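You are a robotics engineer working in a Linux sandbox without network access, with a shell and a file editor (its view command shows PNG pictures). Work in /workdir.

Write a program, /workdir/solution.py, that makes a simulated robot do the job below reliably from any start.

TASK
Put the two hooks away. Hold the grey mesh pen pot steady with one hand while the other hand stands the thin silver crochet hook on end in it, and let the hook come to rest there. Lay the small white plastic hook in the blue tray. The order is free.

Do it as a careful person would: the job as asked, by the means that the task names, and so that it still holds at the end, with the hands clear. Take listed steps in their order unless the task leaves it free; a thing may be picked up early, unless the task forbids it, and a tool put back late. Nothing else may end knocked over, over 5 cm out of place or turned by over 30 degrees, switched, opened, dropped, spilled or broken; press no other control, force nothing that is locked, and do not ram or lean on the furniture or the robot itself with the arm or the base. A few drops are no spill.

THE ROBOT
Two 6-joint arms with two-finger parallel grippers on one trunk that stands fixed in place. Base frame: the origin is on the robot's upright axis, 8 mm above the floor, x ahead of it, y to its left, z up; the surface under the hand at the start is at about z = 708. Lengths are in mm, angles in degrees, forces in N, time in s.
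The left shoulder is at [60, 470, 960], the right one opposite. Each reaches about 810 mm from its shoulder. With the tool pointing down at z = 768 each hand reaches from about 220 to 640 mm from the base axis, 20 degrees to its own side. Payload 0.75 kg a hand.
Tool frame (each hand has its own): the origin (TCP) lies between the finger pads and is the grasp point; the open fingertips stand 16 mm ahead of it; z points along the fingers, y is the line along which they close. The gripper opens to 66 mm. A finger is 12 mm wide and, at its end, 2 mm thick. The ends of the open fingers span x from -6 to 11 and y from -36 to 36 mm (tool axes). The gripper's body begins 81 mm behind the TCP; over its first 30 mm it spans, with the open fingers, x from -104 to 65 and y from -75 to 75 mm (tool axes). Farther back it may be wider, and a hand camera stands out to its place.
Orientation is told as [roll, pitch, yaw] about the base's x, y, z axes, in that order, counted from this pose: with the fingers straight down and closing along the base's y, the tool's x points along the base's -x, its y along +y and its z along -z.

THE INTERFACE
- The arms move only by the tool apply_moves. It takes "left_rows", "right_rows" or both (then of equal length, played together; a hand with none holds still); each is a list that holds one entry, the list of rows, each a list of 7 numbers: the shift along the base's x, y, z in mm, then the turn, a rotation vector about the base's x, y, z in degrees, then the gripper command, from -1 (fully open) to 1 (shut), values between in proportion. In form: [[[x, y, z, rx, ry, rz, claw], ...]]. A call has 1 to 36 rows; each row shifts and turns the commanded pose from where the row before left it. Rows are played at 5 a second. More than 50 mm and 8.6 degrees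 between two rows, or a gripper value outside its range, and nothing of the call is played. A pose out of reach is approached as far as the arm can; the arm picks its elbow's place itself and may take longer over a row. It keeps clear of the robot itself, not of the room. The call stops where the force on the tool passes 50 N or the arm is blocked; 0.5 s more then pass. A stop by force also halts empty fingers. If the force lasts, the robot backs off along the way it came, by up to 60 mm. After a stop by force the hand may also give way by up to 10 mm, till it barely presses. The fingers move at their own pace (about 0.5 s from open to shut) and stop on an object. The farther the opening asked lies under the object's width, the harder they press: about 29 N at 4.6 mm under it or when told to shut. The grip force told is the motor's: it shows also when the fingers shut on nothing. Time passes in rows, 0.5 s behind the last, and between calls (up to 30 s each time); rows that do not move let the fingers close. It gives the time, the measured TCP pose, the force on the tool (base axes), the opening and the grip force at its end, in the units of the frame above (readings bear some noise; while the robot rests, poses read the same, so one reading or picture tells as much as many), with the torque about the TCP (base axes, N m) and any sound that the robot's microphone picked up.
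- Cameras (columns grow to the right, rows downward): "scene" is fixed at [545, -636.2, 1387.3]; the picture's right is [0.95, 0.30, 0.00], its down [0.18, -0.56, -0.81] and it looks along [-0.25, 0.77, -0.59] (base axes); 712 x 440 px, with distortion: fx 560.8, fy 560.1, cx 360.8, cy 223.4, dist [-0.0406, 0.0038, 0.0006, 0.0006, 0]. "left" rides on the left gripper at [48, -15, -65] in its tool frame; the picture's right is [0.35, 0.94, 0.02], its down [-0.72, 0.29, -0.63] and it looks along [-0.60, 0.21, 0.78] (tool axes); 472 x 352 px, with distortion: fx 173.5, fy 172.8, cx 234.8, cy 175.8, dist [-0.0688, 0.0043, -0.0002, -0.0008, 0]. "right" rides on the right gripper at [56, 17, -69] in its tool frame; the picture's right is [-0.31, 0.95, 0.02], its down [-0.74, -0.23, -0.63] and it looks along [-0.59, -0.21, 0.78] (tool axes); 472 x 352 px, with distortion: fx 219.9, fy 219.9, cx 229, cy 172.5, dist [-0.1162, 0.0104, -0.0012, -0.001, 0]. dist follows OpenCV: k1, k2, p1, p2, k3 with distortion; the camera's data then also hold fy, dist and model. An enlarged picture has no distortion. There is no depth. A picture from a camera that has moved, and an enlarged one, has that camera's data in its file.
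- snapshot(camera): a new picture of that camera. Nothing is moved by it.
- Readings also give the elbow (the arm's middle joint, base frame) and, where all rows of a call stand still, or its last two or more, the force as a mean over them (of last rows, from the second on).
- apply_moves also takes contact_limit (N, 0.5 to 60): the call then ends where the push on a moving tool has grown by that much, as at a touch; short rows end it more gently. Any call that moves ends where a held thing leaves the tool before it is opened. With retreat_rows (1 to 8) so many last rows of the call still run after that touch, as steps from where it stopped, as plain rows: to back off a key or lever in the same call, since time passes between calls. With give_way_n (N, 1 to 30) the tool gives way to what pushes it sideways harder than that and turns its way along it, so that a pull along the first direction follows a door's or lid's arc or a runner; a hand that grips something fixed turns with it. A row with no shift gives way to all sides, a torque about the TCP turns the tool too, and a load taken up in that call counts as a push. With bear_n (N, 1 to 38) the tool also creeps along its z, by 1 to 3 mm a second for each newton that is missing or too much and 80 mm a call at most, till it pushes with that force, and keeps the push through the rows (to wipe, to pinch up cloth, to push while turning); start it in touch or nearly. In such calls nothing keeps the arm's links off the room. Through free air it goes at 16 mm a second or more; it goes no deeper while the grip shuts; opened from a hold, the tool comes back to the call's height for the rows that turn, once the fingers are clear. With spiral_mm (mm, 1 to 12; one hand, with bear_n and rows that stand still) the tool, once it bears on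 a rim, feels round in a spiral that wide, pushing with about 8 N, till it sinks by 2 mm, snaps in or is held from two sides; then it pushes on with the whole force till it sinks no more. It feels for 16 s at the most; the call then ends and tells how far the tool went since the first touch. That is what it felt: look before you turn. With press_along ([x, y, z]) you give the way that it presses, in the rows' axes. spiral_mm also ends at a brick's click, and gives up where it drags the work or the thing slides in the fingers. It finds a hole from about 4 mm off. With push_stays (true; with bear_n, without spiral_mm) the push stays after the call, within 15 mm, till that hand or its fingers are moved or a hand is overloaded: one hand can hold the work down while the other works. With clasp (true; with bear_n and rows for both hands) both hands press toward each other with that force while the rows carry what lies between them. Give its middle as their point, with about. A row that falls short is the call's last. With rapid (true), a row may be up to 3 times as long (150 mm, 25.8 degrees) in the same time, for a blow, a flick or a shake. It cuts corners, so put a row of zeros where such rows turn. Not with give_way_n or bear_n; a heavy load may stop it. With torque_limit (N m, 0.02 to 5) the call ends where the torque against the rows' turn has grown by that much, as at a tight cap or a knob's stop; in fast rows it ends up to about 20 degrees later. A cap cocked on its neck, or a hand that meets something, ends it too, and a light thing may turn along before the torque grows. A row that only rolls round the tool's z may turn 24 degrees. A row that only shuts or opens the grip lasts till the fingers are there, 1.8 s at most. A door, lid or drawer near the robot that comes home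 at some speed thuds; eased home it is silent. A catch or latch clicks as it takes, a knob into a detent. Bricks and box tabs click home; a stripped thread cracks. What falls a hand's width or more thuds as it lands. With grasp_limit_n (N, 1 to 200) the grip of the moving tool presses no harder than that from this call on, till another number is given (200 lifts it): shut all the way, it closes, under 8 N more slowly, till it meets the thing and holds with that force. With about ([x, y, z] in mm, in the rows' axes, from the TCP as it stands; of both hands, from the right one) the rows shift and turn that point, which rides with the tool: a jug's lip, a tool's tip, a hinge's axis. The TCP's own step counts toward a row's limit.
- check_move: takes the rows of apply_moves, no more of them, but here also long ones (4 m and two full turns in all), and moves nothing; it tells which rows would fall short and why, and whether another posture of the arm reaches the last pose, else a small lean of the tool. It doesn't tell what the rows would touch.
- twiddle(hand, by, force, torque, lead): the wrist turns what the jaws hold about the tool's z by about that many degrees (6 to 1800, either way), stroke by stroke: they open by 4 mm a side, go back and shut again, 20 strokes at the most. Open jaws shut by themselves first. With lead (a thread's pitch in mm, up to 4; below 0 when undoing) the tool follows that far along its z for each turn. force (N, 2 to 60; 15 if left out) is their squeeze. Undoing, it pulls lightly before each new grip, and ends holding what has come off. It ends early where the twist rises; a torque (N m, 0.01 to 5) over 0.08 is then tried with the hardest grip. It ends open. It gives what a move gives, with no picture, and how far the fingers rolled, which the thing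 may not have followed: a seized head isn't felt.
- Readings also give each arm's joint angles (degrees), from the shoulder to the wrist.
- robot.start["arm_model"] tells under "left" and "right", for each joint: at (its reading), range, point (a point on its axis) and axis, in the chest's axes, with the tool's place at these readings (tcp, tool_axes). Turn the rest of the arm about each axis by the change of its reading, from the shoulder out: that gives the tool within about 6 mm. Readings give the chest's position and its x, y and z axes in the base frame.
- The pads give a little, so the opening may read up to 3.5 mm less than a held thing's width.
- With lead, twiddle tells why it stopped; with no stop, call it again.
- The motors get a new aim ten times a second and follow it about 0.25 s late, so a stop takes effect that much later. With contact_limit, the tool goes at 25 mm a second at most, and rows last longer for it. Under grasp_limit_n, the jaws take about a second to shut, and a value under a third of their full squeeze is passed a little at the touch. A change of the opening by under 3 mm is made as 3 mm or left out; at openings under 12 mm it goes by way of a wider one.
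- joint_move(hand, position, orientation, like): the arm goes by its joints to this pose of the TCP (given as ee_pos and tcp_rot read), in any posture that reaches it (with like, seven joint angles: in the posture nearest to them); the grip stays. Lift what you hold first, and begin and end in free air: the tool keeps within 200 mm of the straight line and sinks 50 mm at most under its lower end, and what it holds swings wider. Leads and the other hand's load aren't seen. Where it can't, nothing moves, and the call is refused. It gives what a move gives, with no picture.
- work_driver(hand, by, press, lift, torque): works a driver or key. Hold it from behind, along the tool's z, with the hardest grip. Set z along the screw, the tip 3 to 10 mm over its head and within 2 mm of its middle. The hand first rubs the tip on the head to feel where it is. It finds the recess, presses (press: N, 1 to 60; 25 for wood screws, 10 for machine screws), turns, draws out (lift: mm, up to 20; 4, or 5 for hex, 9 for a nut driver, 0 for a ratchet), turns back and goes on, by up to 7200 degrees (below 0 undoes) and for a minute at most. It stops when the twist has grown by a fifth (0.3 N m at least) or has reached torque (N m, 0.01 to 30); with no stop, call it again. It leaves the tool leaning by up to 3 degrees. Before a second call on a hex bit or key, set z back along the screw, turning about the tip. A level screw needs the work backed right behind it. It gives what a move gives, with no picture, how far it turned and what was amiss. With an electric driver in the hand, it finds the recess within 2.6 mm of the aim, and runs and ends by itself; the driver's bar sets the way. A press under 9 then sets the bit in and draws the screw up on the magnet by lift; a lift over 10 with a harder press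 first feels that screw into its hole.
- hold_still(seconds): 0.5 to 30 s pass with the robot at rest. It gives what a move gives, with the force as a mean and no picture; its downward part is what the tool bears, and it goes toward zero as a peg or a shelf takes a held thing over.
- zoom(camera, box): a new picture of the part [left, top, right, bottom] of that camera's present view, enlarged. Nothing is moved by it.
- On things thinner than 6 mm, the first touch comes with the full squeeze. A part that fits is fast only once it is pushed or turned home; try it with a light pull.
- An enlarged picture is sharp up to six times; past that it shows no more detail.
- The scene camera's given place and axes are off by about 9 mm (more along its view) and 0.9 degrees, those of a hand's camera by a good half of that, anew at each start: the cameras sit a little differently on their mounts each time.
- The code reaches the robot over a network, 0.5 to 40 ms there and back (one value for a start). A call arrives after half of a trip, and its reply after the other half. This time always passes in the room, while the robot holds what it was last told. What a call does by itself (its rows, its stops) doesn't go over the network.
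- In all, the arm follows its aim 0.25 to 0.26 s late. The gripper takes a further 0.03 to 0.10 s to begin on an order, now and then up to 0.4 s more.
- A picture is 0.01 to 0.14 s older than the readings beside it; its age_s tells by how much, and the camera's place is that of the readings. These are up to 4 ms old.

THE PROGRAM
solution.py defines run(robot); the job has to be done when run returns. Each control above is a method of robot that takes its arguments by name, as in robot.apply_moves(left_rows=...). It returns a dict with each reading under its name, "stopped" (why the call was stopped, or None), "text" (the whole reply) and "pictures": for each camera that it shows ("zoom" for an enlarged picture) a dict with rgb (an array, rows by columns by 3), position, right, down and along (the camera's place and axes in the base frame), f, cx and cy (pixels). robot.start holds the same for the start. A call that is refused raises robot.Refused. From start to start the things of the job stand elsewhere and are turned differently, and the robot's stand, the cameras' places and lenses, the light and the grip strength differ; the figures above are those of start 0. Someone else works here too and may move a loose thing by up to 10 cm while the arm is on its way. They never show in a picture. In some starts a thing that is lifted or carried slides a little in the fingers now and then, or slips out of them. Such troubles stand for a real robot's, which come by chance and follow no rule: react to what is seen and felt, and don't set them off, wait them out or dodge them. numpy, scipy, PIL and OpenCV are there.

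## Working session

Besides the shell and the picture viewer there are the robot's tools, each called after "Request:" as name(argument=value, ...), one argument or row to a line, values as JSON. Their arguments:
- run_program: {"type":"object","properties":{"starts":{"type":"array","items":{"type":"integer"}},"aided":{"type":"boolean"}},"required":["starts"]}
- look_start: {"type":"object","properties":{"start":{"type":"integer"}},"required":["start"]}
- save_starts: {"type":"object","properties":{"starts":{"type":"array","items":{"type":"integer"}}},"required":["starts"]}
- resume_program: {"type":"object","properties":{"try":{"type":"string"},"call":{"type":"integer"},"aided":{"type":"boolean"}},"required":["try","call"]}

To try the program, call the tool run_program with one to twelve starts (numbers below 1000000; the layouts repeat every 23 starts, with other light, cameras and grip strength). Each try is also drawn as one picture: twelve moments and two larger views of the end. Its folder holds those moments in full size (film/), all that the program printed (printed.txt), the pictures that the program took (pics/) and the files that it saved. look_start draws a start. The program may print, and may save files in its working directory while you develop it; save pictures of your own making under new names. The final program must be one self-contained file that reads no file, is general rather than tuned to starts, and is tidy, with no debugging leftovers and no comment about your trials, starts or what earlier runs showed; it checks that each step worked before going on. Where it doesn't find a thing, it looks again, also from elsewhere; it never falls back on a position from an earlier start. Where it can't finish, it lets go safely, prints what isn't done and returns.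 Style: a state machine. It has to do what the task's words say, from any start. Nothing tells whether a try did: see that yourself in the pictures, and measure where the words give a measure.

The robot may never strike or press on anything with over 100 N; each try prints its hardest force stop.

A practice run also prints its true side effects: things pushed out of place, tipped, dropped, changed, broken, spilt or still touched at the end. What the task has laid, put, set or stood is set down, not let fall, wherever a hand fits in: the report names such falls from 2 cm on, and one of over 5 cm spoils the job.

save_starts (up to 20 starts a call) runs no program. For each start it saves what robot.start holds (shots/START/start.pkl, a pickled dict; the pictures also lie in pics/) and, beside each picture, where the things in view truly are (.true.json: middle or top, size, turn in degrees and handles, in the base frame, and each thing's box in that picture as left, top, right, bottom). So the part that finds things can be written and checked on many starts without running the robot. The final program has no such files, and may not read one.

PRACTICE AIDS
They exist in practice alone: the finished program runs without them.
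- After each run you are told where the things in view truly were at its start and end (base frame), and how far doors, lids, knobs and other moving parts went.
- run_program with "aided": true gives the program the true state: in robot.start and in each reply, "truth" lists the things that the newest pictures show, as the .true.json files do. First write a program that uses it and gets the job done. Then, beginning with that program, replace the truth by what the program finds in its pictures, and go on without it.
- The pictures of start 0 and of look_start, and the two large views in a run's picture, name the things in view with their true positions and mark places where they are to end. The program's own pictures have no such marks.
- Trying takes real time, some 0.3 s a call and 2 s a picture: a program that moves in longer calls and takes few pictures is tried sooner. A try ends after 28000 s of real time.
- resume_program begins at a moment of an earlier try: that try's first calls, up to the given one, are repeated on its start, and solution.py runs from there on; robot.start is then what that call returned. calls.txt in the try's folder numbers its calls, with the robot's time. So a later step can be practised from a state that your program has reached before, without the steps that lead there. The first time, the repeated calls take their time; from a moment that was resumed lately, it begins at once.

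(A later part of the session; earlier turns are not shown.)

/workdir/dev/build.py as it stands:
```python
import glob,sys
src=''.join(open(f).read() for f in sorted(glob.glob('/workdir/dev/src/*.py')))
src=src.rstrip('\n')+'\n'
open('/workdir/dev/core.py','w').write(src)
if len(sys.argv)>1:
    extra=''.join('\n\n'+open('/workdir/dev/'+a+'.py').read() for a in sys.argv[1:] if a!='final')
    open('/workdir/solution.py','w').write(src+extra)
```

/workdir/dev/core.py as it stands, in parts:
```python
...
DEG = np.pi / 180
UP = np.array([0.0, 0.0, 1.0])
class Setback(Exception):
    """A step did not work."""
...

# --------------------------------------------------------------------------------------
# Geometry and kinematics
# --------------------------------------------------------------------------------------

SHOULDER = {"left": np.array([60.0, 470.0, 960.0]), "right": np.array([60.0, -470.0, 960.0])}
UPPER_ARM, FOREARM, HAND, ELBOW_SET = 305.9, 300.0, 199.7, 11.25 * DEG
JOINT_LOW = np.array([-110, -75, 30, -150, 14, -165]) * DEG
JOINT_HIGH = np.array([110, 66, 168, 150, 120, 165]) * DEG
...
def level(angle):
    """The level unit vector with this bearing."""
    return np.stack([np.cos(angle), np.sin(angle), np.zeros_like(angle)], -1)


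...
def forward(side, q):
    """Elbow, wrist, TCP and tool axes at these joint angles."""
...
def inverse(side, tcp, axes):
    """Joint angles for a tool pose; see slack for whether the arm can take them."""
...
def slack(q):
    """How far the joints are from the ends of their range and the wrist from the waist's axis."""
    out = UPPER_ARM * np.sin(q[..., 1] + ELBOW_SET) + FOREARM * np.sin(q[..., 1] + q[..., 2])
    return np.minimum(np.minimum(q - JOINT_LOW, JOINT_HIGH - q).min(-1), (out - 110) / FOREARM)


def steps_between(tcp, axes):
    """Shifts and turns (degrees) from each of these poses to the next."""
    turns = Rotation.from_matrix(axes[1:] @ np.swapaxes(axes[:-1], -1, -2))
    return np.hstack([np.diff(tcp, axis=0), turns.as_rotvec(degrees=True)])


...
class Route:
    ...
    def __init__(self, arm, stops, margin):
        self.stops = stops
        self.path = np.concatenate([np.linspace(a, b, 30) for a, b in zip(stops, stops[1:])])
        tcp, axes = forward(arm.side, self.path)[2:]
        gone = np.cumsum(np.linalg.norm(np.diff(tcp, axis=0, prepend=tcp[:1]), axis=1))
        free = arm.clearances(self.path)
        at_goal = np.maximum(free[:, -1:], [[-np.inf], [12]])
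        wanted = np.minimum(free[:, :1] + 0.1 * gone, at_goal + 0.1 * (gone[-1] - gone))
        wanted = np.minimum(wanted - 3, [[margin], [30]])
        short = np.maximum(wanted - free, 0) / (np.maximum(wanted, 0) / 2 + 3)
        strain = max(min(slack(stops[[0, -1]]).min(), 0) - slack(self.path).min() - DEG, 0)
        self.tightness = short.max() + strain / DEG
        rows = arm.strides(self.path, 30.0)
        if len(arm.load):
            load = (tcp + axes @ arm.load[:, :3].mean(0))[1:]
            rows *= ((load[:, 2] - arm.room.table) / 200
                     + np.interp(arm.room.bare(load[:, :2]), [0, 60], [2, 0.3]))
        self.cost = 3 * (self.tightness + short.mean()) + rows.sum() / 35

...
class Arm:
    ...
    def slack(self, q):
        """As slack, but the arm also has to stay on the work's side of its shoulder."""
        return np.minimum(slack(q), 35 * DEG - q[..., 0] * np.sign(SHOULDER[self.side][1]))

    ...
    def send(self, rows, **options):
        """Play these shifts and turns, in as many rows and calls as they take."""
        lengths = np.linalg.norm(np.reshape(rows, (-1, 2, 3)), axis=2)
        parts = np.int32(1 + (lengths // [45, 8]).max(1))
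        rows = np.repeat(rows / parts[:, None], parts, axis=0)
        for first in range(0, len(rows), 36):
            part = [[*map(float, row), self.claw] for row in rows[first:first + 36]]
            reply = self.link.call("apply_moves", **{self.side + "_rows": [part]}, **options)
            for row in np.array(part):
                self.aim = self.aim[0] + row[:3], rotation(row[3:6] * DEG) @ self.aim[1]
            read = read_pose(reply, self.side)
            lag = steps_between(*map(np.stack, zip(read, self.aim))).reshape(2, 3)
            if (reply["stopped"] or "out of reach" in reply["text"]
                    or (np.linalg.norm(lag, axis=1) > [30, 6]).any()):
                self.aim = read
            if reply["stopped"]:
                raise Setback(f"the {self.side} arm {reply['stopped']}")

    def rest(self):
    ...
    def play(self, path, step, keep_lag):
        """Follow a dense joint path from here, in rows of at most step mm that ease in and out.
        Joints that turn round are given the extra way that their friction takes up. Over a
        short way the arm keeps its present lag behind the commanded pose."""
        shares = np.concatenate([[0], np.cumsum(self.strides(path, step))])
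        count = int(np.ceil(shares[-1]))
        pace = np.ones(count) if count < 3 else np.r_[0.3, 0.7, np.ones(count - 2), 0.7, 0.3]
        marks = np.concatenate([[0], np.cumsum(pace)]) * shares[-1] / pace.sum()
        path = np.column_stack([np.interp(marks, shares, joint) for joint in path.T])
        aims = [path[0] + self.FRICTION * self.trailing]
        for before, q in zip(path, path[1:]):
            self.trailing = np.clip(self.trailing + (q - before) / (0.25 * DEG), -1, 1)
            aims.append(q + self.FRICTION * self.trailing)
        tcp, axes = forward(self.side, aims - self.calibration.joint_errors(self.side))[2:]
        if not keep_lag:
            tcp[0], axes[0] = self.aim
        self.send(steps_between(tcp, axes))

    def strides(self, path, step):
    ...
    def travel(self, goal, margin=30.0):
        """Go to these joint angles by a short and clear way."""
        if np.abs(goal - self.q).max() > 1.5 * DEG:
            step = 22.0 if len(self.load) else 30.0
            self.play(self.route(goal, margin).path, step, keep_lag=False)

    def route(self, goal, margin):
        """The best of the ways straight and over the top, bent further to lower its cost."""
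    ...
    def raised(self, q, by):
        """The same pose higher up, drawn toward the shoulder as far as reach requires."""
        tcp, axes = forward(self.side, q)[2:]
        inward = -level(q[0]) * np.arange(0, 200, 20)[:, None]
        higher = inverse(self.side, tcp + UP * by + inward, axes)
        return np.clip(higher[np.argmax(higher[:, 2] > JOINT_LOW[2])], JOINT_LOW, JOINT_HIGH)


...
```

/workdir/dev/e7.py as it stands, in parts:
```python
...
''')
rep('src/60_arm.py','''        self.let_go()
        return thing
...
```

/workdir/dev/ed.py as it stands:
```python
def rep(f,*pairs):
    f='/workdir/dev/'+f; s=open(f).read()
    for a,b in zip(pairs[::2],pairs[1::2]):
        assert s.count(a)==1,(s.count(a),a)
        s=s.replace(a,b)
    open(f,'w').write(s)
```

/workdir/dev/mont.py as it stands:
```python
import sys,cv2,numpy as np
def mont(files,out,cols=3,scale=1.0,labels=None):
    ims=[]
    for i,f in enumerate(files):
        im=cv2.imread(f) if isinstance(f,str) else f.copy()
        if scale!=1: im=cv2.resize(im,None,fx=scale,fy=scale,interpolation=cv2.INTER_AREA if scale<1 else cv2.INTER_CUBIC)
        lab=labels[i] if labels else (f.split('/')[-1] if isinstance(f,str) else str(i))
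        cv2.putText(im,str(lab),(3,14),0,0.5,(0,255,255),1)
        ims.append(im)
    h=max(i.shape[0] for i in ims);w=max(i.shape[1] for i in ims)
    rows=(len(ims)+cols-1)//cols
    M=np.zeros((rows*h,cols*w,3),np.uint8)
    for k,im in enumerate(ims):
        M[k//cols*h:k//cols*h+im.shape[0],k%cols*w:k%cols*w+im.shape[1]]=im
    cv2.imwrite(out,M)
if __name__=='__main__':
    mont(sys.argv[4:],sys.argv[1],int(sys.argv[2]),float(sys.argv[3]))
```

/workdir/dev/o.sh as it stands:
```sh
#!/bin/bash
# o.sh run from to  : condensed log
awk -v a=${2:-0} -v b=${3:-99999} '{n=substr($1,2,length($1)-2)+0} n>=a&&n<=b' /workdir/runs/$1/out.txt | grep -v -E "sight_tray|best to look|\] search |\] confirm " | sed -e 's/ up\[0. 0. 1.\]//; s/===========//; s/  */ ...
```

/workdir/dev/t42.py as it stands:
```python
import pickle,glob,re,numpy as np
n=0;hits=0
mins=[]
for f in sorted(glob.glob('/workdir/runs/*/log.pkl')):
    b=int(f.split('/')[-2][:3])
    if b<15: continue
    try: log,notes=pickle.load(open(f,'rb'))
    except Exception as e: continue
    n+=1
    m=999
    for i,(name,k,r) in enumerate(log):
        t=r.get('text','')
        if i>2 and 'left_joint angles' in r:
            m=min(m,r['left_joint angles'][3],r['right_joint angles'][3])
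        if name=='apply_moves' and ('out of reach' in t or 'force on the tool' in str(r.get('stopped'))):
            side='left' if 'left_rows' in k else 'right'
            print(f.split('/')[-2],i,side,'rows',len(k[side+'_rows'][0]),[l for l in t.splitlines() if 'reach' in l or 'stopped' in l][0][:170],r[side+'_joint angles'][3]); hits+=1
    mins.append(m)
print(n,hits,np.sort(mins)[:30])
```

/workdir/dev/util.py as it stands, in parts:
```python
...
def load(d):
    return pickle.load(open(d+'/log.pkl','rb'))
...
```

```bash
cd /workdir/dev; cat > t43.py <<'EOF'
# offset between the tracked aim and the reading after the first parking move, against the start's elbow
import pickle,glob,numpy as np
from core import *
np.set_printoptions(precision=1,suppress=True,linewidth=200)
rows=[]
for f in sorted(glob.glob('/workdir/runs/*/log.pkl')):
    b=int(f.split('/')[-2][:3])
    if b<15: continue
    try: log,notes=pickle.load(open(f,'rb'))
    except Exception as e: continue
    if log[0][2]['time']>0: continue
    for side in('right','left'):
        p=np.array(log[0][2][side+'_ee_pos'])
        for name,k,r in log[1:4]:
            if side+'_rows' in k:
                p=p+np.sum(k[side+'_rows'][0],0)[:3]
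                rows.append((log[0][2][side+'_joint angles'][3],*(np.array(r[side+'_ee_pos'])-p)));break
rows=np.array(sorted(rows))
print(len(rows));print(rows[::6])
EOF
python3 t43.py
```

```text
130
[[ 13.4   0.2   0.   10.5]
 [ 21.3   0.5  -0.7  11.4]
 [ 25.1   0.7   0.5  10.3]
 [ 28.4   1.   -0.2  12.6]
 [ 34.3   0.9   0.8   9.8]
 [ 38.3  -0.7  -0.2   9.6]
 [ 44.4   0.3  -0.4   9.5]
 [ 50.2  -1.2   1.    8.1]
 [ 55.9  -0.4  -1.7  10.7]
 [ 66.7   0.8   0.7   7.7]
 [ 79.7   0.7   0.3   8.5]
 [ 81.   -0.6   0.8   8.4]
 [ 83.4   0.3   0.6   6.3]
 [ 84.1  -0.4  -0.3   3.5]
 [ 89.1  -0.2  -0.8   2.5]
 [ 92.4   1.9  -1.7   3.8]
 [ 97.7   1.2   0.3   2.9]
 [ 99.2  -0.1  -0.    4.7]
 [100.8   2.   -0.1   2.5]
 [103.7  -0.2  -0.9   0.7]
 [109.4   3.1  -2.6   1.3]
 [113.4   2.9  -2.2   0.5]]
```

```bash
cd /workdir/dev; cp -r src src_044; cp ../runs/044_start3104/solution.py final_044.py; python3 - <<'EOF'
from ed import rep
rep('src/60_arm.py',
'''# --------------------------------------------------------------------------------------

class Link:''','''# --------------------------------------------------------------------------------------

WELL_BENT = 45 * DEG  # with a straighter elbow, a commanded pose may get out of reach


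class Link:''',
'''        strain = max(min(slack(stops[[0, -1]]).min(), 0) - slack(self.path).min() - DEG, 0)
        self.tightness = short.max() + strain / DEG
''','''        strain = min(slack(stops[[0, -1]]).min(), 0) - slack(self.path).min()
        stretch = min(stops[[0, -1], 2].min(), WELL_BENT) - stops[:, 2].min()
        self.tightness = short.max() + max(strain, stretch, DEG) / DEG - 1
''',
'''        """Play these shifts and turns, in as many rows and calls as they take."""
''','''        """Play these shifts and turns, in as many rows and calls as they take. Tells whether all
        were within reach; the first that is not ends the move."""
''',
'''            if (reply["stopped"] or "out of reach" in reply["text"]
                    or (np.linalg.norm(lag, axis=1) > [30, 6]).any()):
                self.aim = read
            if reply["stopped"]:
                raise Setback(f"the {self.side} arm {reply['stopped']}")
''','''            short = "out of reach" in reply["text"]
            if reply["stopped"] or short or (np.linalg.norm(lag, axis=1) > [30, 6]).any():
                self.aim = read
            if reply["stopped"]:
                raise Setback(f"the {self.side} arm {reply['stopped']}")
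            if short:
                return False
        return True
''',
'''        self.send(steps_between(tcp, axes))
''','''        return self.send(steps_between(tcp, axes))
''',
'''        """Go to these joint angles by a short and clear way."""
        if np.abs(goal - self.q).max() > 1.5 * DEG:
            step = 22.0 if len(self.load) else 30.0
            self.play(self.route(goal, margin).path, step, keep_lag=False)
''','''        """Go to these joint angles by a short and clear way, planned anew if it ends early."""
        step = 22.0 if len(self.load) else 30.0
        for _ in range(3):
            if (np.abs(goal - self.q).max() <= 1.5 * DEG
                    or self.play(self.route(goal, margin).path, step, keep_lag=False)):
                return
        raise Setback(f"the {self.side} arm did not get to its place")
''',
'''        return np.clip(higher[np.argmax(higher[:, 2] > JOINT_LOW[2])], JOINT_LOW, JOINT_HIGH)
''','''        bent = higher[:, 2] > np.clip(q[2] - DEG, JOINT_LOW[2], WELL_BENT)
        return np.clip(higher[bent.argmax()], JOINT_LOW, JOINT_HIGH)
''')
EOF
python3 build.py final; python3 lint.py /workdir/solution.py
python3 - <<'EOF'
# does raised always find a bent posture? (argmax of an all-False list would give the stretched one)
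import numpy as np, sys
sys.path.insert(0,'/workdir/dev')
from core import *
rng=np.random.default_rng(0)
bad={0:0,50:0,110:0,180:0};badold=dict(bad);n=0
for _ in range(20000):
    q=rng.uniform(JOINT_LOW,JOINT_HIGH)
    tcp,axes=forward('left',q)[2:]
    if not(700<tcp[2]<1300) or axes[2,2]>-0.2 or slack(q)<0: continue
    n+=1
    for by in bad:
        h=inverse('left',tcp+UP*by-level(q[0])*np.arange(0,200,20)[:,None],axes)
        bad[by]+=not (h[:,2]>np.clip(q[2]-DEG,JOINT_LOW[2],WELL_BENT)).any()
        badold[by]+=not (h[:,2]>JOINT_LOW[2]).any()
print(n,bad,badold)
EOF
```

```text
undefined set()
unused ['__lt__', '__getitem__']
unused attrs []
unknown self attrs set()
long [] lines 2036
6240 {0: 0, 50: 0, 110: 65, 180: 430} {0: 0, 50: 0, 110: 34, 180: 316}
```

```bash
cd /workdir/dev; python3 - <<'EOF'
import glob,json,numpy as np
from mont import mont
files=[];labels=[]
for s in (3101,3102,3107,3108,3109,3110):
    d=f'/workdir/runs/044_start{s}/pics/'
    js=sorted(glob.glob(d+'*_zoom.json'))
    sc=np.array(json.load(open(d+'000_scene.json'))['position'])
    seq=[(j,np.linalg.norm(np.array(json.load(open(j))['position'])-sc)<5) for j in js]
    # hand zooms after calibration: those not preceded by a whole picture
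    hand=[j for j,scene in seq if not scene and not glob.glob(d+'%03d_[lr]*.png'%(int(j.split('/')[-1][:3])-1))]
    for j in hand[:3]:
        files.append(j.replace('.json','.png'));labels.append(f'{s} {j.split("/")[-1][:3]}')
mont(files,'/workdir/tmp/a.png',6,0.5,labels)
EOF
```

```text
(no output)
```

View /workdir/tmp/a.png

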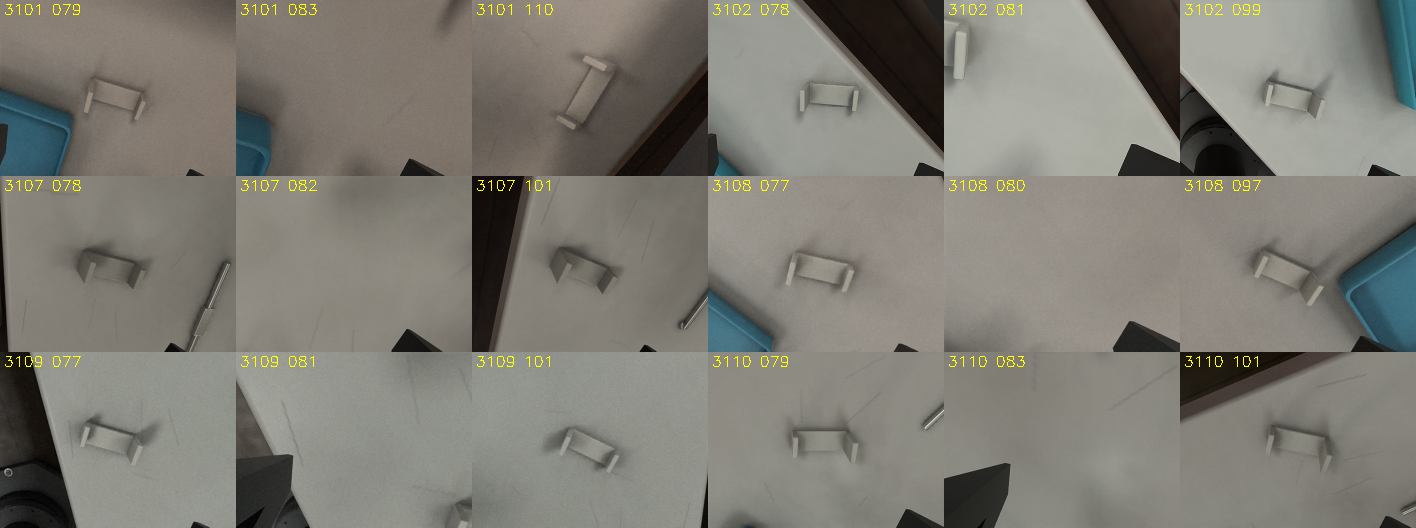

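```bash
cd /workdir/dev; python3 build.py devlog trace; cat q.sh
```

```text
#!/bin/bash
# q.sh batch : setbacks, in-pot scores and times
for d in /workdir/runs/$1_start*; do echo "$(basename $d) $(grep ' in_pot' $d/out.txt | grep -o 'sc0\.[0-9]*' | tr '\n' ' ') $(tail -1 $d/out.txt)"; grep '!!' $d/out.txt | grep -v -E "!! (reach_for|close_on|last_look|confirm|best|rod_in_pot|search)" | cut -c1-170 | head -${2:-8}; done
```

Request:
run_program(
  starts=[3104,68,3105,3107,45,22],
  aided=true,
)

```text
start 3104: the program ran to its end; ended at 371 s after 255 calls; force stops 0; side effects: none; picture: runs/047_start3104/film.png
truly, at the start (base frame, mm): pen pot middle [626.0, 269.0, 866.0], turned 75.0 degrees; crochet hook middle [403.0, 573.0, 817.0], turned -2.0 degrees; pot top [626.0, 269.0, 818.0], turned 75.0 degrees; white printed hook middle [355.0, 481.0, 830.0], turned -153.0 degrees; blue parts tray top [541.0, 416.0, 817.0], turned -79.0 degrees; blue parts tray middle [541.0, 416.0, 828.0], turned 11.0 degrees; kitchen scale tare button middle [634.0, 505.0, 835.0], slid to -0.0 (shut 0.0, open 2.0); press plug middle [694.0, 373.0, 859.0], turned 7.0 degrees
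truly, at the end (base frame, mm): pen pot middle [633.0, 271.0, 866.0], turned 50.0 degrees; crochet hook middle [618.0, 288.0, 879.0], turned -83.0 degrees; pot top [633.0, 271.0, 818.0], turned 50.0 degrees; white printed hook middle [546.0, 416.0, 834.0], turned -153.0 degrees; blue parts tray top [543.0, 415.0, 817.0], turned -80.0 degrees; blue parts tray middle [543.0, 415.0, 828.0], turned 10.0 degrees
truly, parts that move: kitchen scale tare button slides from 0 (shut) to 2 (open) mm: -0 at the start, -0 to -0 on the way, -0 at the end; press handle slides from 0 (shut) to 47 (open) mm: -0 at the start, -0 to -0 on the way, -0 at the end; press heater switch turns from -12 (shut) to 12 (open) degrees: -12 at the start, -12 to -12 on the way, -12 at the end; brass insert slides from 0 (shut) to 6 (open) mm: 0 at the start, 0 to 0 on the way, 0 at the end; dryer start key slides from 0 (shut) to 2 (open) mm: -0 at the start, -0 to -0 on the way, -0 at the end; dryer heat dial turns from 0 (shut) to 90 (open) degrees: 0 at the start, 0 to 0 on the way, 0 at the end; dryer lid turns from 0 (shut) to 100 (open) degrees: -0 at the start, -0 to -0 on the way, -0 at the end

start 68: the program ran to its end; ended at 370 s after 272 calls; force stops 0; side effects: none; picture: runs/047_start68/film.png
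truly, at the start (base frame, mm): pen pot middle [626.0, 269.0, 866.0], turned 75.0 degrees; crochet hook middle [403.0, 573.0, 817.0], turned -2.0 degrees; pot top [626.0, 269.0, 818.0], turned 75.0 degrees; white printed hook middle [355.0, 481.0, 830.0], turned -153.0 degrees; blue parts tray top [541.0, 416.0, 817.0], turned -79.0 degrees; blue parts tray middle [541.0, 416.0, 828.0], turned 11.0 degrees; kitchen scale tare button middle [634.0, 505.0, 835.0], slid to -0.0 (shut 0.0, open 2.0)
truly, at the end (base frame, mm): pen pot middle [516.0, 255.0, 866.0], turned 75.0 degrees; crochet hook middle [517.0, 261.0, 871.0], turned -125.0 degrees; pot top [516.0, 255.0, 818.0], turned 75.0 degrees; white printed hook middle [541.0, 413.0, 834.0], turned -154.0 degrees; blue parts tray top [541.0, 416.0, 817.0], turned -79.0 degrees; blue parts tray middle [541.0, 416.0, 828.0], turned 11.0 degrees
truly, parts that move: kitchen scale tare button slides from 0 (shut) to 2 (open) mm: -0 at the start, -0 to -0 on the way, -0 at the end; press heater switch turns from -12 (shut) to 12 (open) degrees: -12 at the start, -12 to -12 on the way, -12 at the end; press handle slides from 0 (shut) to 47 (open) mm: -0 at the start, -0 to -0 on the way, -0 at the end; brass insert slides from 0 (shut) to 6 (open) mm: 0 at the start, 0 to 0 on the way, 0 at the end; dryer start key slides from 0 (shut) to 2 (open) mm: -0 at the start, -0 to -0 on the way, -0 at the end; dryer lid turns from 0 (shut) to 100 (open) degrees: -0 at the start, -0 to -0 on the way, -0 at the end; dryer heat dial turns from 0 (shut) to 90 (open) degrees: 0 at the start, 0 to 0 on the way, 0 at the end
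Setback in FETCH_POT: the left hand did not get to its place.

start 3105: the program ran to its end; ended at 368 s after 249 calls; force stops 0; side effects: none; picture: runs/047_start3105/film.png
truly, at the start (base frame, mm): pen pot middle [298.0, -66.0, 758.0], turned -126.0 degrees; crochet hook middle [622.0, 141.0, 710.0], turned -93.0 degrees; pot top [298.0, -66.0, 712.0], turned -126.0 degrees; white printed hook middle [523.0, 180.0, 723.0], turned 51.0 degrees; blue parts tray top [450.0, 9.0, 710.0], turned 156.0 degrees; press handle middle [461.0, -350.0, 842.0], slid to -0.0 (shut 0.0, open 42.0); press heater switch middle [462.0, -252.0, 739.0], turned to -12.0 degrees (shut -12.0, open 12.0); press cord middle [541.0, -205.0, 726.0]; press plug middle [598.0, -127.0, 747.0], turned -41.0 degrees; insert press middle [466.0, -330.0, 809.0], turned -41.0 degrees; blue parts tray middle [450.0, 9.0, 720.0], turned -114.0 degrees; blue mounting block middle [346.0, -375.0, 717.0], turned -41.0 degrees; dryer plug middle [662.0, -182.0, 747.0], turned -41.0 degrees; dryer start key middle [319.0, -423.0, 747.0], slid to -0.0 (shut 0.0, open 1.0); kitchen scale tare button middle [651.0, 12.0, 726.0], slid to -0.0 (shut 0.0, open 2.0); dryer cord middle [571.0, -389.0, 717.0]
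truly, at the end (base frame, mm): pen pot middle [253.0, -145.0, 758.0], turned -130.0 degrees; crochet hook middle [266.0, -162.0, 769.0], turned 106.0 degrees; pot top [253.0, -145.0, 712.0], turned -130.0 degrees; white printed hook middle [453.0, 1.0, 727.0], turned 50.0 degrees; blue parts tray top [451.0, 7.0, 710.0], turned 155.0 degrees; dryer start key middle [319.0, -423.0, 747.0], slid to -0.0 (shut 0.0, open 1.0); dryer heat dial middle [239.0, -516.0, 757.0], turned to 0.0 degrees (shut 0.0, open 90.0); blue mounting block middle [346.0, -375.0, 717.0], turned -41.0 degrees; press handle middle [461.0, -350.0, 842.0], slid to -0.0 (shut 0.0, open 42.0); spool dryer middle [335.0, -528.0, 743.0], turned -41.0 degrees; dryer lid middle [358.0, -542.0, 783.0], turned to -0.0 degrees (shut 0.0, open 100.0); grey filament spool middle [361.0, -545.0, 736.0], turned -121.0 degrees; press heater switch middle [462.0, -252.0, 739.0], turned to -12.0 degrees (shut -12.0, open 12.0); insert press middle [466.0, -330.0, 809.0], turned -41.0 degrees; light strip switch middle [209.0, -639.0, 760.0], turned to 12.0 degrees (shut -12.0, open 12.0); model dial middle [215.0, -665.0, 767.0], turned to 0.0 degrees (shut 0.0, open 90.0)
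truly, parts that move: press handle slides from 0 (shut) to 42 (open) mm: -0 at the start, -0 to -0 on the way, -0 at the end; press heater switch turns from -12 (shut) to 12 (open) degrees: -12 at the start, -12 to -12 on the way, -12 at the end; dryer start key slides from 0 (shut) to 1 (open) mm: -0 at the start, -0 to -0 on the way, -0 at the end; kitchen scale tare button slides from 0 (shut) to 2 (open) mm: -0 at the start, -0 to -0 on the way, -0 at the end; dryer heat dial turns from 0 (shut) to 90 (open) degrees: 0 at the start, 0 to 0 on the way, 0 at the end; dryer lid turns from 0 (shut) to 100 (open) degrees: -0 at the start, -0 to -0 on the way, -0 at the end; light strip switch turns from -12 (shut) to 12 (open) degrees: 12 at the start, 12 to 12 on the way, 12 at the end; model dial turns from 0 (shut) to 90 (open) degrees: 0 at the start, 0 to 0 on the way, 0 at the end
Setback in HOLD_POT: the pen pot is no longer under the hand.
Setback in STAND_CROCHET_HOOK: the left arm stopped in row 8 (left hand): the held thing left the tool; the commanded pose is now the measured one.

start 3107: the program ran to its end; ended at 258 s after 165 calls; force stops 0; side effects: none; picture: runs/047_start3107/film.png
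truly, at the start (base frame, mm): pen pot middle [411.0, -107.0, 869.0], turned 72.0 degrees; crochet hook middle [437.0, 359.0, 819.0], turned 151.0 degrees; pot top [411.0, -107.0, 820.0], turned 72.0 degrees; white printed hook middle [332.0, 411.0, 832.0], turned -7.0 degrees; blue parts tray top [406.0, 129.0, 819.0], turned -91.0 degrees; blue parts tray middle [406.0, 129.0, 830.0], turned -1.0 degrees; press heater switch middle [617.0, -64.0, 852.0], turned to -12.0 degrees (shut -12.0, open 12.0); press cord middle [642.0, 37.0, 837.0]; press plug middle [624.0, 146.0, 861.0], turned 5.0 degrees; blue mounting block middle [569.0, -265.0, 827.0], turned 37.0 degrees; press handle middle [696.0, -143.0, 969.0], slid to -0.0 (shut 0.0, open 48.0); insert press middle [684.0, -123.0, 931.0], turned 5.0 degrees; kitchen scale tare button middle [560.0, 259.0, 836.0], slid to -0.0 (shut 0.0, open 2.0); dryer plug middle [720.0, 154.0, 861.0], turned 5.0 degrees
truly, at the end (base frame, mm): pen pot middle [409.0, -106.0, 869.0], turned 72.0 degrees; crochet hook middle [393.0, -86.0, 884.0], turned -41.0 degrees; pot top [409.0, -106.0, 820.0], turned 72.0 degrees; white printed hook middle [406.0, 128.0, 836.0], turned -7.0 degrees; blue parts tray top [406.0, 128.0, 819.0], turned -91.0 degrees; blue parts tray middle [406.0, 128.0, 830.0], turned -1.0 degrees; kitchen scale tare button middle [560.0, 259.0, 836.0], slid to -0.0 (shut 0.0, open 2.0); brass insert middle [569.0, -265.0, 840.0], slid to 0.0 (shut 0.0, open 6.0); plate cleaner bottle middle [574.0, 556.0, 936.0], turned 156.0 degrees; blue mounting block middle [569.0, -265.0, 827.0], turned 37.0 degrees; plate cleaner bottle trigger middle [604.0, 543.0, 1009.0], turned to -0.0 degrees (shut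 0.0, open 20.0)
truly, parts that move: press heater switch turns from -12 (shut) to 12 (open) degrees: -12 at the start, -12 to -12 on the way, -12 at the end; press handle slides from 0 (shut) to 48 (open) mm: -0 at the start, -0 to -0 on the way, -0 at the end; kitchen scale tare button slides from 0 (shut) to 2 (open) mm: -0 at the start, -0 to -0 on the way, -0 at the end; plate cleaner bottle trigger turns from 0 (shut) to 20 (open) degrees: -0 at the start, -0 to -0 on the way, -0 at the end; brass insert slides from 0 (shut) to 6 (open) mm: 0 at the start, 0 to 0 on the way, 0 at the end; dryer lid turns from 0 (shut) to 100 (open) degrees: -0 at the start, -0 to -0 on the way, -0 at the end

start 45: the program ran to its end; ended at 436 s after 318 calls; force stops 0; side effects: none; picture: runs/047_start45/film.png
truly, at the start (base frame, mm): pen pot middle [626.0, 269.0, 866.0], turned 75.0 degrees; crochet hook middle [403.0, 573.0, 817.0], turned -2.0 degrees; pot top [626.0, 269.0, 818.0], turned 75.0 degrees; white printed hook middle [355.0, 481.0, 830.0], turned -153.0 degrees; blue parts tray top [541.0, 416.0, 817.0], turned -79.0 degrees; blue parts tray middle [541.0, 416.0, 828.0], turned 11.0 degrees
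truly, at the end (base frame, mm): pen pot middle [631.0, 274.0, 866.0], turned 82.0 degrees; crochet hook middle [637.0, 296.0, 879.0], turned -109.0 degrees; pot top [631.0, 274.0, 818.0], turned 82.0 degrees; white printed hook middle [541.0, 414.0, 834.0], turned -169.0 degrees; blue parts tray top [541.0, 416.0, 817.0], turned -79.0 degrees; blue parts tray middle [541.0, 416.0, 828.0], turned 11.0 degrees
truly, parts that move: press handle slides from 0 (shut) to 47 (open) mm: -0 at the start, -0 to -0 on the way, -0 at the end; press heater switch turns from -12 (shut) to 12 (open) degrees: -12 at the start, -12 to -12 on the way, -12 at the end; brass insert slides from 0 (shut) to 6 (open) mm: 0 at the start, 0 to 0 on the way, 0 at the end; kitchen scale tare button slides from 0 (shut) to 2 (open) mm: -0 at the start, -0 to -0 on the way, -0 at the end; dryer start key slides from 0 (shut) to 2 (open) mm: -0 at the start, -0 to -0 on the way, -0 at the end; dryer lid turns from 0 (shut) to 100 (open) degrees: -0 at the start, -0 to -0 on the way, -0 at the end; dryer heat dial turns from 0 (shut) to 90 (open) degrees: 0 at the start, 0 to 0 on the way, 0 at the end
Setback in HOLD_POT: the pen pot is no longer under the hand.

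start 22: the program ran to its end; ended at 379 s after 245 calls; force stops 0; side effects: none; picture: runs/047_start22/film.png
truly, at the start (base frame, mm): pen pot middle [626.0, 269.0, 866.0], turned 75.0 degrees; crochet hook middle [403.0, 573.0, 817.0], turned -2.0 degrees; white printed hook middle [355.0, 481.0, 830.0], turned -153.0 degrees; blue parts tray top [541.0, 416.0, 817.0], turned -79.0 degrees; blue parts tray middle [541.0, 416.0, 828.0], turned 11.0 degrees; kitchen scale tare button middle [634.0, 505.0, 835.0], slid to -0.0 (shut 0.0, open 2.0); press plug middle [694.0, 373.0, 859.0], turned 7.0 degrees
truly, at the end (base frame, mm): pen pot middle [625.0, 270.0, 866.0], turned 77.0 degrees; crochet hook middle [612.0, 288.0, 879.0], turned -84.0 degrees; pot top [625.0, 270.0, 818.0], turned 77.0 degrees; white printed hook middle [541.0, 414.0, 834.0], turned -154.0 degrees; blue parts tray top [541.0, 416.0, 817.0], turned -79.0 degrees; blue parts tray middle [541.0, 416.0, 828.0], turned 11.0 degrees
truly, parts that move: kitchen scale tare button slides from 0 (shut) to 2 (open) mm: -0 at the start, -0 to -0 on the way, -0 at the end; press handle slides from 0 (shut) to 47 (open) mm: -0 at the start, -0 to -0 on the way, -0 at the end; plate cleaner bottle trigger turns from 0 (shut) to 20 (open) degrees: -0 at the start, -0 to -0 on the way, -0 at the end; press heater switch turns from -12 (shut) to 12 (open) degrees: -12 at the start, -12 to -12 on the way, -12 at the end; dryer start key slides from 0 (shut) to 2 (open) mm: -0 at the start, -0 to -0 on the way, -0 at the end; dryer lid turns from 0 (shut) to 100 (open) degrees: -0 at the start, -0 to -0 on the way, -0 at the end; brass insert slides from 0 (shut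) to 6 (open) mm: 0 at the start, 0 to 0 on the way, 0 at the end; dryer heat dial turns from 0 (shut) to 90 (open) degrees: 0 at the start, 0 to 0 on the way, 0 at the end
```

```bash
cd /workdir/dev; python3 build.py final; sed 's/if b<15/if b<47/' t42.py > /tmp/t.py; python3 /tmp/t.py; grep -h '!!' ../runs/047_*/out.txt | cut -c1-200; grep -H in_pot ../runs/047_*/out.txt | grep -v rod_in | cut -c12-170
```

```text
6 0 [31.2 32.5 34.9 36.1 38.4 43.5]
[109] !! last_look right Pot -> Setback the pen pot is no longer under the hand
[109] !! reach_for right Pot  35 -> Setback the pen pot is no longer under the hand
[109] !! hold_pot -> Setback the pen pot is no longer under the hand
[156] !! stand_crochet_hook -> Setback the left arm stopped in row 8 (left hand): the held thing left the tool; the commanded pose is now the measured one
[148] !! last_look right Pot -> Setback the pen pot is no longer under the hand
[148] !! reach_for right Pot  35 -> Setback the pen pot is no longer under the hand
[148] !! hold_pot -> Setback the pen pot is no longer under the hand
[110] !! fetch_pot -> Setback the left hand did not get to its place
_start22/out.txt:[206] in_pot left <crochet hook [487.4 102.6 880.9] yaw90 up[1.  0.  0.2] s102.3 sc0.63 err [3.4 2.6 0.9]>
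_start22/out.txt:[244] in_pot left <crochet hook [604.4 288.3 880.1] yaw135 up[1.  0.  0.2] s102.8 sc0.62 err [-7.6  0.3  1.1]>
_start3104/out.txt:[214] in_pot left <crochet hook [491.4 102.1 883.9] yaw106 up[1.  0.  0.2] s102.2 sc0.55 err [1.4 2.1 2.9]>
_start3104/out.txt:[254] in_pot left <crochet hook [603.1 277.9 883. ] yaw100 up[1.  0.  0.3] s102.9 sc0.50 err [-14.9 -10.1   4. ]>
_start3105/out.txt:[248] in_pot right <crochet hook [ 260.5 -158.2  769.5] yaw-91 up[0.9 0.  0.4] s100.2 sc0.61 err [-5.5  3.8  0.5]>
_start3107/out.txt:[164] in_pot right <crochet hook [388.6 -86.2 885.8] yaw111 up[1.  0.  0.2] s106.0 sc0.58 err [-4.4 -0.2  1.8]>
_start45/out.txt:[271] in_pot left <crochet hook [476.7 105.4 883. ] yaw126 up[1.  0.  0.2] s101.8 sc0.64 err [-1.3  5.4  4. ]>
_start45/out.txt:[310] in_pot left <crochet hook [637.2 303.2 882.8] yaw41 up[1.  0.  0.2] s102.0 sc0.29 err [0.2 7.2 3.8]>
_start45/out.txt:[314] in_pot left <crochet hook [634.8 296.7 882.2] yaw112 up[1.  0.  0.3] s102.0 sc0.27 err [-2.2  0.7  3.2]>
_start45/out.txt:[317] in_pot left <crochet hook [631.8 292.5 879.3] yaw88 up[0.9 0.  0.4] s101.6 sc0.54 err [-5.2 -3.5  0.3]>
_start68/out.txt:[230] in_pot left <crochet hook [479.  110.8 882.9] yaw143 up[1.  0.  0.1] s102.6 sc0.64 err [3.  5.8 2.9]>
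_start68/out.txt:[271] in_pot left <crochet hook [508.  261.8 874.7] yaw149 up[0.9 0.  0.5] s103.2 sc0.55 err [-9.   0.8  3.7]>
```

```bash
cd /workdir/dev; ./o.sh 047_start68 88 272 | grep -v "examine\|best to see" | cut -c1-230
```

```text
[89] lay_white_hook -> State.SURVEY t=136.2
[93] follow_tray scene -> True [542.7 417. 815.3] L128.7 err [1.7 1. 1.2]
[96] survey -> State.CHOOSE t=144.2
[96] choose -> State.FETCH_POT t=144.2
[96] best to grasp the pen pot -> <pose [654.4 301.6 920.2] z[ 0.4 -0.2 -0.9] gap28 cost0.1> 
[99] best to grasp the pen pot -> <pose [648. 300.3 918.3] z[ 0.4 -0.2 -0.9] gap28 cost0.1> 
[103] last_look left Pot -> <pen pot [591.5 285.6 863.8] yaw0 s103.0 sc0.44 err [15.5 9.6 -2.2]> 
[106] reach_for left Pot 45 -> <pose [613.3 317. 915.3] z[ 0.4 -0.2 -0.9] gap28 cost0.1> q[-12.7 26.3 79.3 -11.8 46.1 23.2]
[110] !! fetch_pot -> Setback the left hand did not get to its place
[113] recover -> State.SURVEY t=174.1
[115] follow_tray scene -> True [542.6 417. 815.3] L128.6 err [1.6 1. 1.2]
[127] survey -> State.CHOOSE t=174.9
[127] choose -> State.FETCH_POT t=174.9
[127] best to grasp the pen pot -> <pose [535.8 288.5 919.9] z[ 0. -0. -1.] gap28 cost0.0> 
[130] best to grasp the pen pot -> <pose [526.9 289.2 918.1] z[ 0. -0. -1.] gap28 cost0.0> 
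[134] last_look left Pot -> <pen pot [514.1 254. 866.7] yaw0 s102.8 sc0.72 err [0.1 1. 0.7]> 
[137] reach_for left Pot 45 -> <pose [528.2 289.6 918.1] z[ 0. -0. -1.] gap28 cost0.0> q[-21.3 29.8 67.1 0. 82.7 -6.4]
[139] close_on 15 -> None gap 4.3 at [527.9 289.5 918.7]
[147] touch_down True off [1.1 0.2 8.9] steps [ 8.3 -0. -0. -0. 0.2] F [ 8.3 10.4 8.2 9. 13.6]
[152] fetch_pot -> State.SURVEY t=208.0
[156] follow_tray scene -> True [542.7 417. 815.3] L128.6 err [1.7 1. 1.2]
[159] survey -> State.CHOOSE t=214.6
[159] choose -> State.HOLD_POT t=214.6
[159] best to grasp the pen pot -> <pose [498. 46.3 925.1] z[ 0.6 0.3 -0.8] gap28 cost1.6> 
[162] best to grasp the pen pot -> <pose [481.6 41.3 923. ] z[ 0.6 0.2 -0.8] gap28 cost1.7> 
[165] last_look right Pot -> <pen pot [470.8 78. 866.6] yaw0 s102.6 sc0.73 err [ 1.8 -2. 0.6]> 
[167] reach_for right Pot 35 -> <pose [480.4 41.3 923. ] z[ 0.6 0.2 -0.8] gap28 cost1.7> q[ 58.8 49.8 41.5 -30.5 61.4 52. ]
[172] close_on 7 -> None gap 5.7 at [478.6 40.9 916.2]
[172] hold_pot -> State.PICK_CROCHET_HOOK t=236.0
[172] best to grasp the crochet hook -> <pose [432.7 516.9 831.6] z[-0.1 0.3 -1. ] gap24 cost1.5> 
[176] best to grasp the crochet hook -> <pose [433.6 522.2 831.6] z[-0.1 0.3 -1. ] gap24 cost1.5> 
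[179] last_look left CrochetHook -> <crochet hook [404. 573.7 817.7] yaw120 s102.6 sc0.70 err [1. 0.7 0.7]> 
[181] reach_for left CrochetHook 35 -> <pose [433.4 522.2 831.6] z[-0.2 0.3 -1. ] gap24 cost1.5> q[ -0.6 19.7 106. 17.3 64.6 51.1]
[189] touch_down True off [ 0.3 1.4 -1.5] steps [13.1 2.2 2.7 2. 2.9 2.6 0.2 0.2] F [ 5.9 5.8 5.8 5.5 5.4 5.8 11.2 16.3]
[190] close_on 200 -> None gap 4.2 at [433.7 523.2 830.1]
[191] pick_crochet_hook -> State.STAND_CROCHET_HOOK t=254.1
[191] best to stand the crochet hook in the pot -> <pose [493.2 120.9 938.3] z[-0.3 -0.9 -0.1] gap34 cost1.4> 
[196] peek above rod err [ 0.1 1.9 -0.3] [944.0, 1077.0] pot [467.0, 80.0, 867.0] 74.0 1 gap 3.9
[208] touch_down True off [ 0.7 -0.4 -1.2] steps [4.5 2.7 3.1 2.5 2.9 2.1 1.9 2.3 3.1 0.4 0.1] F [4.9 4.5 4.5 4.4 3.6 4.7 4.1 4. 4. 4.4 5.6 7. ]
[215] stand_crochet_hook -> State.RELEASE_POT t=288.6
[221] release_pot -> State.SURVEY t=300.0
[225] follow_tray scene -> True [542.7 417. 815.3] L128.6 err [1.7 1. 1.2]
[230] in_pot left <crochet hook [479. 110.8 882.9] yaw143 up[1. 0. 0.1] s102.6 sc0.64 err [3. 5.8 2.9]>
[231] rod_in_pot left -> True 
[231] survey -> State.CHOOSE t=317.2
[231] choose -> State.RETURN_POT t=317.2
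[231] best to grasp the pen pot -> <pose [460.3 44.8 920.4] z[ 0.2 -0.1 -1. ] gap28 cost0.1> 
[234] best to grasp the pen pot -> <pose [450.8 44.3 918.4] z[ 0.2 -0.1 -1. ] gap28 cost0.1> 
[237] last_look left Pot -> <pen pot [466.3 80.1 863.6] yaw0 s102.7 sc0.65 err [-0.7 0.1 -2.4]> 
[242] reach_for left Pot 45 -> <pose [450.6 45.3 915.4] z[ 0.2 -0.1 -1. ] gap28 cost0.1> q[-48.6 41.1 48.2 3.2 80.9 -18.9]
[247] close_on 15 -> None gap 2.7 at [450.9 48.3 912.6]
[257] touch_down True off [ 0.5 -0.5 2.2] steps [ 8.2 -0. 0.4 1.5 0.5 1.9 1.1] F [-4.2 0. 0.2 0.6 1.9 2.3 2.1]
[262] return_pot -> State.SURVEY t=353.8
[266] follow_tray scene -> True [542.7 417. 815.3] L128.6 err [1.7 1. 1.2]
[271] in_pot left <crochet hook [508. 261.8 874.7] yaw149 up[0.9 0. 0.5] s103.2 sc0.55 err [-9. 0.8 3.7]>
[272] rod_in_pot left -> True 
[272] survey -> State.CHOOSE t=370.1
[272] choose -> State.RETURN_POT t=370.1
[272] return_pot -> State.CHOOSE t=370.1
[272] choose -> State.DONE t=370.1
[272] real 433 cpu 49 rss 239
```

```bash
cd /workdir/dev; cat > t44.py <<'EOF'
import pickle,numpy as np,sys
np.set_printoptions(precision=1,suppress=True,linewidth=220)
log,notes=pickle.load(open(f'/workdir/runs/{sys.argv[1]}/log.pkl','rb'))
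last=None
for i,(name,k,r) in enumerate(log):
    for t in r.get('truth') or []:
        if t['name']=='pen pot':
            cur=(tuple(t['centre']),t['yaw'],t.get('tilt'))
            if cur!=last: print('   pot at',i,name,cur)
            last=cur
    if len(sys.argv)>2 and int(sys.argv[2])<=i<=int(sys.argv[3]):
        side='left' if 'left_rows' in k else 'right' if 'right_rows' in k else ''
        if side: print(i,side,len(k[side+'_rows'][0]),np.sum(k[side+'_rows'][0],0)[:6],r[side+'_ee_pos'],r[side+'_force'],r[side+'_finger_gap'],r[side+'_joint angles'])
        else: print(i,name)
EOF
python3 t44.py 047_start68 98 114; echo; python3 t44.py 047_start3104
```

```text
   pot at 0 start ((626.0, 269.0, 866.0), 75.0, 0)
98 left 1 [0. 0. 0. 0. 0. 0.] [593.5, 270.7, 992.2] [-22.1, 7.0, -6.6] 65.5 [17.4, 33.0, 0.0, 56.6, 9.1, 74.3, 57.9]
99 zoom
   pot at 100 apply_moves ((576.0, 276.0, 866.0), 75.0, 0)
100 left 15 [ 48.9  28.7 -43.5  22.9 -28.5 -64. ] [645.6, 300.1, 952.0] [1.6, -1.2, 6.1] 65.5 [13.8, 34.6, 0.0, 64.2, 9.0, 53.5, -19.1]
101 left 1 [ 1.6 -6.8 28.4 -0.5 -2.6 -0.4] [646.0, 297.3, 957.3] [-5.5, 2.7, -6.1] 65.5 [14.1, 34.6, 0.0, 63.3, 8.7, 54.2, -19.2]
102 left 1 [-0.6 -0.3  3.4 -0.2 -0.3  0.4] [646.9, 297.1, 960.2] [-4.4, 1.6, -6.5] 65.5 [14.1, 34.6, 0.0, 62.8, 8.6, 54.4, -19.1]
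103 zoom
104 left 2 [0. 0. 0. 0. 0. 0.] [646.8, 296.6, 960.2] [5.1, -0.9, -2.8] 27.4 [14.2, 34.6, 0.0, 62.8, 8.7, 54.4, -19.0]
105 left 6 [-36.4  20.3 -16.5  -0.3   0.2   0.3] [609.9, 313.0, 944.8] [20.6, -4.8, -0.2] 27.4 [13.3, 26.9, 0.0, 78.9, 10.3, 46.4, -21.4]
106 left 1 [ 1.7  0.8  3.   0.1 -0.6 -0.3] [610.5, 313.9, 946.9] [20.6, -4.0, -1.1] 27.4 [13.2, 26.5, 0.0, 79.2, 10.4, 45.9, -21.8]
   pot at 107 apply_moves ((578.0, 276.0, 867.0), 75.0, 2)
107 left 8 [ -0.9   0.1 -46.3   0.3   1.5  -0.3] [613.2, 315.4, 935.5] [4.6, -0.6, 13.4] 27.4 [12.9, 26.5, 0.0, 82.4, 12.3, 40.6, -23.8]
   pot at 108 apply_moves ((580.0, 277.0, 868.0), 75.0, 3)
108 left 6 [ -2.1  -4.5 -19.2   1.3   2.1  -0.9] [615.6, 315.7, 935.0] [-9.5, 6.2, 18.6] 27.2 [12.9, 26.9, 0.0, 81.9, 11.6, 40.5, -23.6]
   pot at 109 apply_moves ((580.0, 276.0, 868.0), 75.0, 3)
109 left 6 [ -6.3  -3.3 -22.    0.7   2.8  -0.6] [615.6, 314.2, 935.1] [-10.6, 8.6, 29.6] 26.7 [13.1, 27.1, 0.0, 81.4, 11.2, 41.0, -23.2]
   pot at 110 apply_moves ((580.0, 274.0, 867.0), 75.0, 2)
110 left 6 [ -6.   -0.8 -22.    0.2   2.6  -0.2] [615.0, 312.1, 934.3] [-25.7, 11.5, 37.9] 26.7 [13.2, 27.2, 0.0, 81.4, 12.1, 41.1, -23.6]
   pot at 111 apply_moves ((568.0, 271.0, 866.0), 74.0, 0)
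111 left 6 [ 3.5  0.3 62.7 -0.3 -2.   0.3] [603.1, 308.3, 935.0] [-10.6, 4.0, 6.1] 27.3 [13.9, 27.6, 0.0, 78.9, 10.3, 48.0, -21.8]
   pot at 112 apply_moves ((514.0, 253.0, 866.0), 73.0, 0)
112 left 17 [-398.5   41.2   81.5   17.    20.3   -9.4] [204.5, 345.9, 1006.7] [9.9, -6.1, 2.1] 27.4 [42.0, -30.3, 0.0, 128.5, -1.3, 83.7, 2.3]
113 left 2 [0. 0. 0. 0. 0. 0.] [204.2, 346.9, 1006.3] [0.3, 0.0, 0.9] 65.5 [42.1, -30.5, 0.0, 128.6, -1.4, 83.7, 2.4]
114 right 1 [-1.3  1.   1.1  0.2 -0.3  0.5] [205.4, -351.8, 1025.3] [8.2, 6.2, 6.0] 65.9 [41.4, -31.4, 0.0, 125.7, -2.2, 87.6, -0.9]
   pot at 139 apply_moves ((512.0, 251.0, 866.0), 72.0, 0)
   pot at 140 apply_moves ((512.0, 252.0, 878.0), 71.0, 1)
   pot at 141 apply_moves ((469.0, 81.0, 871.0), 67.0, 5)
   pot at 142 apply_moves ((470.0, 84.0, 871.0), 68.0, 5)
   pot at 143 apply_moves ((468.0, 82.0, 866.0), 69.0, 0)
   pot at 145 apply_moves ((468.0, 81.0, 866.0), 69.0, 0)
   pot at 146 apply_moves ((469.0, 81.0, 866.0), 69.0, 0)
   pot at 147 apply_moves ((469.0, 80.0, 866.0), 69.0, 0)
   pot at 172 apply_moves ((466.0, 81.0, 867.0), 74.0, 1)
   pot at 173 apply_moves ((467.0, 81.0, 867.0), 74.0, 1)
   pot at 177 apply_moves ((467.0, 80.0, 867.0), 74.0, 1)
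   pot at 189 apply_moves ((466.0, 80.0, 867.0), 74.0, 1)
   pot at 191 apply_moves ((467.0, 80.0, 867.0), 74.0, 1)
   pot at 202 apply_moves ((467.0, 80.0, 867.0), 73.0, 1)
   pot at 208 apply_moves ((467.0, 80.0, 866.0), 73.0, 1)
   pot at 218 apply_moves ((467.0, 80.0, 866.0), 73.0, 0)
   pot at 247 apply_moves ((468.0, 82.0, 866.0), 74.0, 0)
   pot at 248 apply_moves ((468.0, 81.0, 882.0), 74.0, 0)
   pot at 249 apply_moves ((514.0, 256.0, 878.0), 75.0, 2)
   pot at 250 apply_moves ((516.0, 257.0, 884.0), 75.0, 0)
   pot at 251 apply_moves ((514.0, 255.0, 876.0), 75.0, 0)
   pot at 252 apply_moves ((515.0, 255.0, 876.0), 75.0, 0)
   pot at 253 apply_moves ((515.0, 254.0, 875.0), 75.0, 1)
   pot at 254 apply_moves ((515.0, 254.0, 874.0), 75.0, 1)
   pot at 255 apply_moves ((516.0, 254.0, 873.0), 75.0, 1)
   pot at 256 apply_moves ((515.0, 255.0, 871.0), 75.0, 1)
   pot at 257 apply_moves ((517.0, 255.0, 870.0), 75.0, 1)
   pot at 258 apply_moves ((515.0, 256.0, 870.0), 75.0, 1)
   pot at 259 apply_moves ((516.0, 255.0, 866.0), 75.0, 0)

   pot at 0 start ((626.0, 269.0, 866.0), 75.0, 0)
   pot at 120 apply_moves ((628.0, 267.0, 868.0), 79.0, 3)
   pot at 121 apply_moves ((629.0, 268.0, 881.0), 79.0, 3)
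   pot at 122 apply_moves ((477.0, 70.0, 892.0), 79.0, 3)
   pot at 123 apply_moves ((478.0, 71.0, 891.0), 80.0, 4)
   pot at 124 apply_moves ((477.0, 71.0, 883.0), 79.0, 4)
   pot at 125 apply_moves ((478.0, 71.0, 883.0), 79.0, 4)
   pot at 126 apply_moves ((478.0, 70.0, 883.0), 79.0, 4)
   pot at 127 apply_moves ((479.0, 70.0, 883.0), 80.0, 4)
   pot at 128 apply_moves ((479.0, 70.0, 882.0), 80.0, 4)
   pot at 129 apply_moves ((480.0, 70.0, 881.0), 80.0, 4)
   pot at 130 apply_moves ((479.0, 70.0, 881.0), 80.0, 4)
   pot at 131 apply_moves ((474.0, 75.0, 866.0), 61.0, 0)
   pot at 154 apply_moves ((482.0, 74.0, 866.0), 50.0, 0)
   pot at 155 apply_moves ((482.0, 74.0, 866.0), 51.0, 0)
   pot at 174 apply_moves ((483.0, 74.0, 866.0), 51.0, 0)
   pot at 230 apply_moves ((483.0, 74.0, 867.0), 52.0, 1)
   pot at 231 apply_moves ((482.0, 76.0, 873.0), 51.0, 4)
   pot at 232 apply_moves ((634.0, 270.0, 896.0), 51.0, 3)
   pot at 233 apply_moves ((629.0, 273.0, 884.0), 50.0, 4)
   pot at 234 apply_moves ((631.0, 271.0, 884.0), 50.0, 4)
   pot at 235 apply_moves ((631.0, 271.0, 877.0), 51.0, 4)
   pot at 236 apply_moves ((631.0, 271.0, 874.0), 51.0, 4)
   pot at 237 apply_moves ((631.0, 271.0, 872.0), 51.0, 4)
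   pot at 238 apply_moves ((631.0, 271.0, 869.0), 51.0, 4)
   pot at 240 apply_moves ((632.0, 270.0, 869.0), 51.0, 4)
   pot at 242 apply_moves ((632.0, 271.0, 867.0), 50.0, 1)
   pot at 243 apply_moves ((633.0, 271.0, 866.0), 50.0, 0)
```

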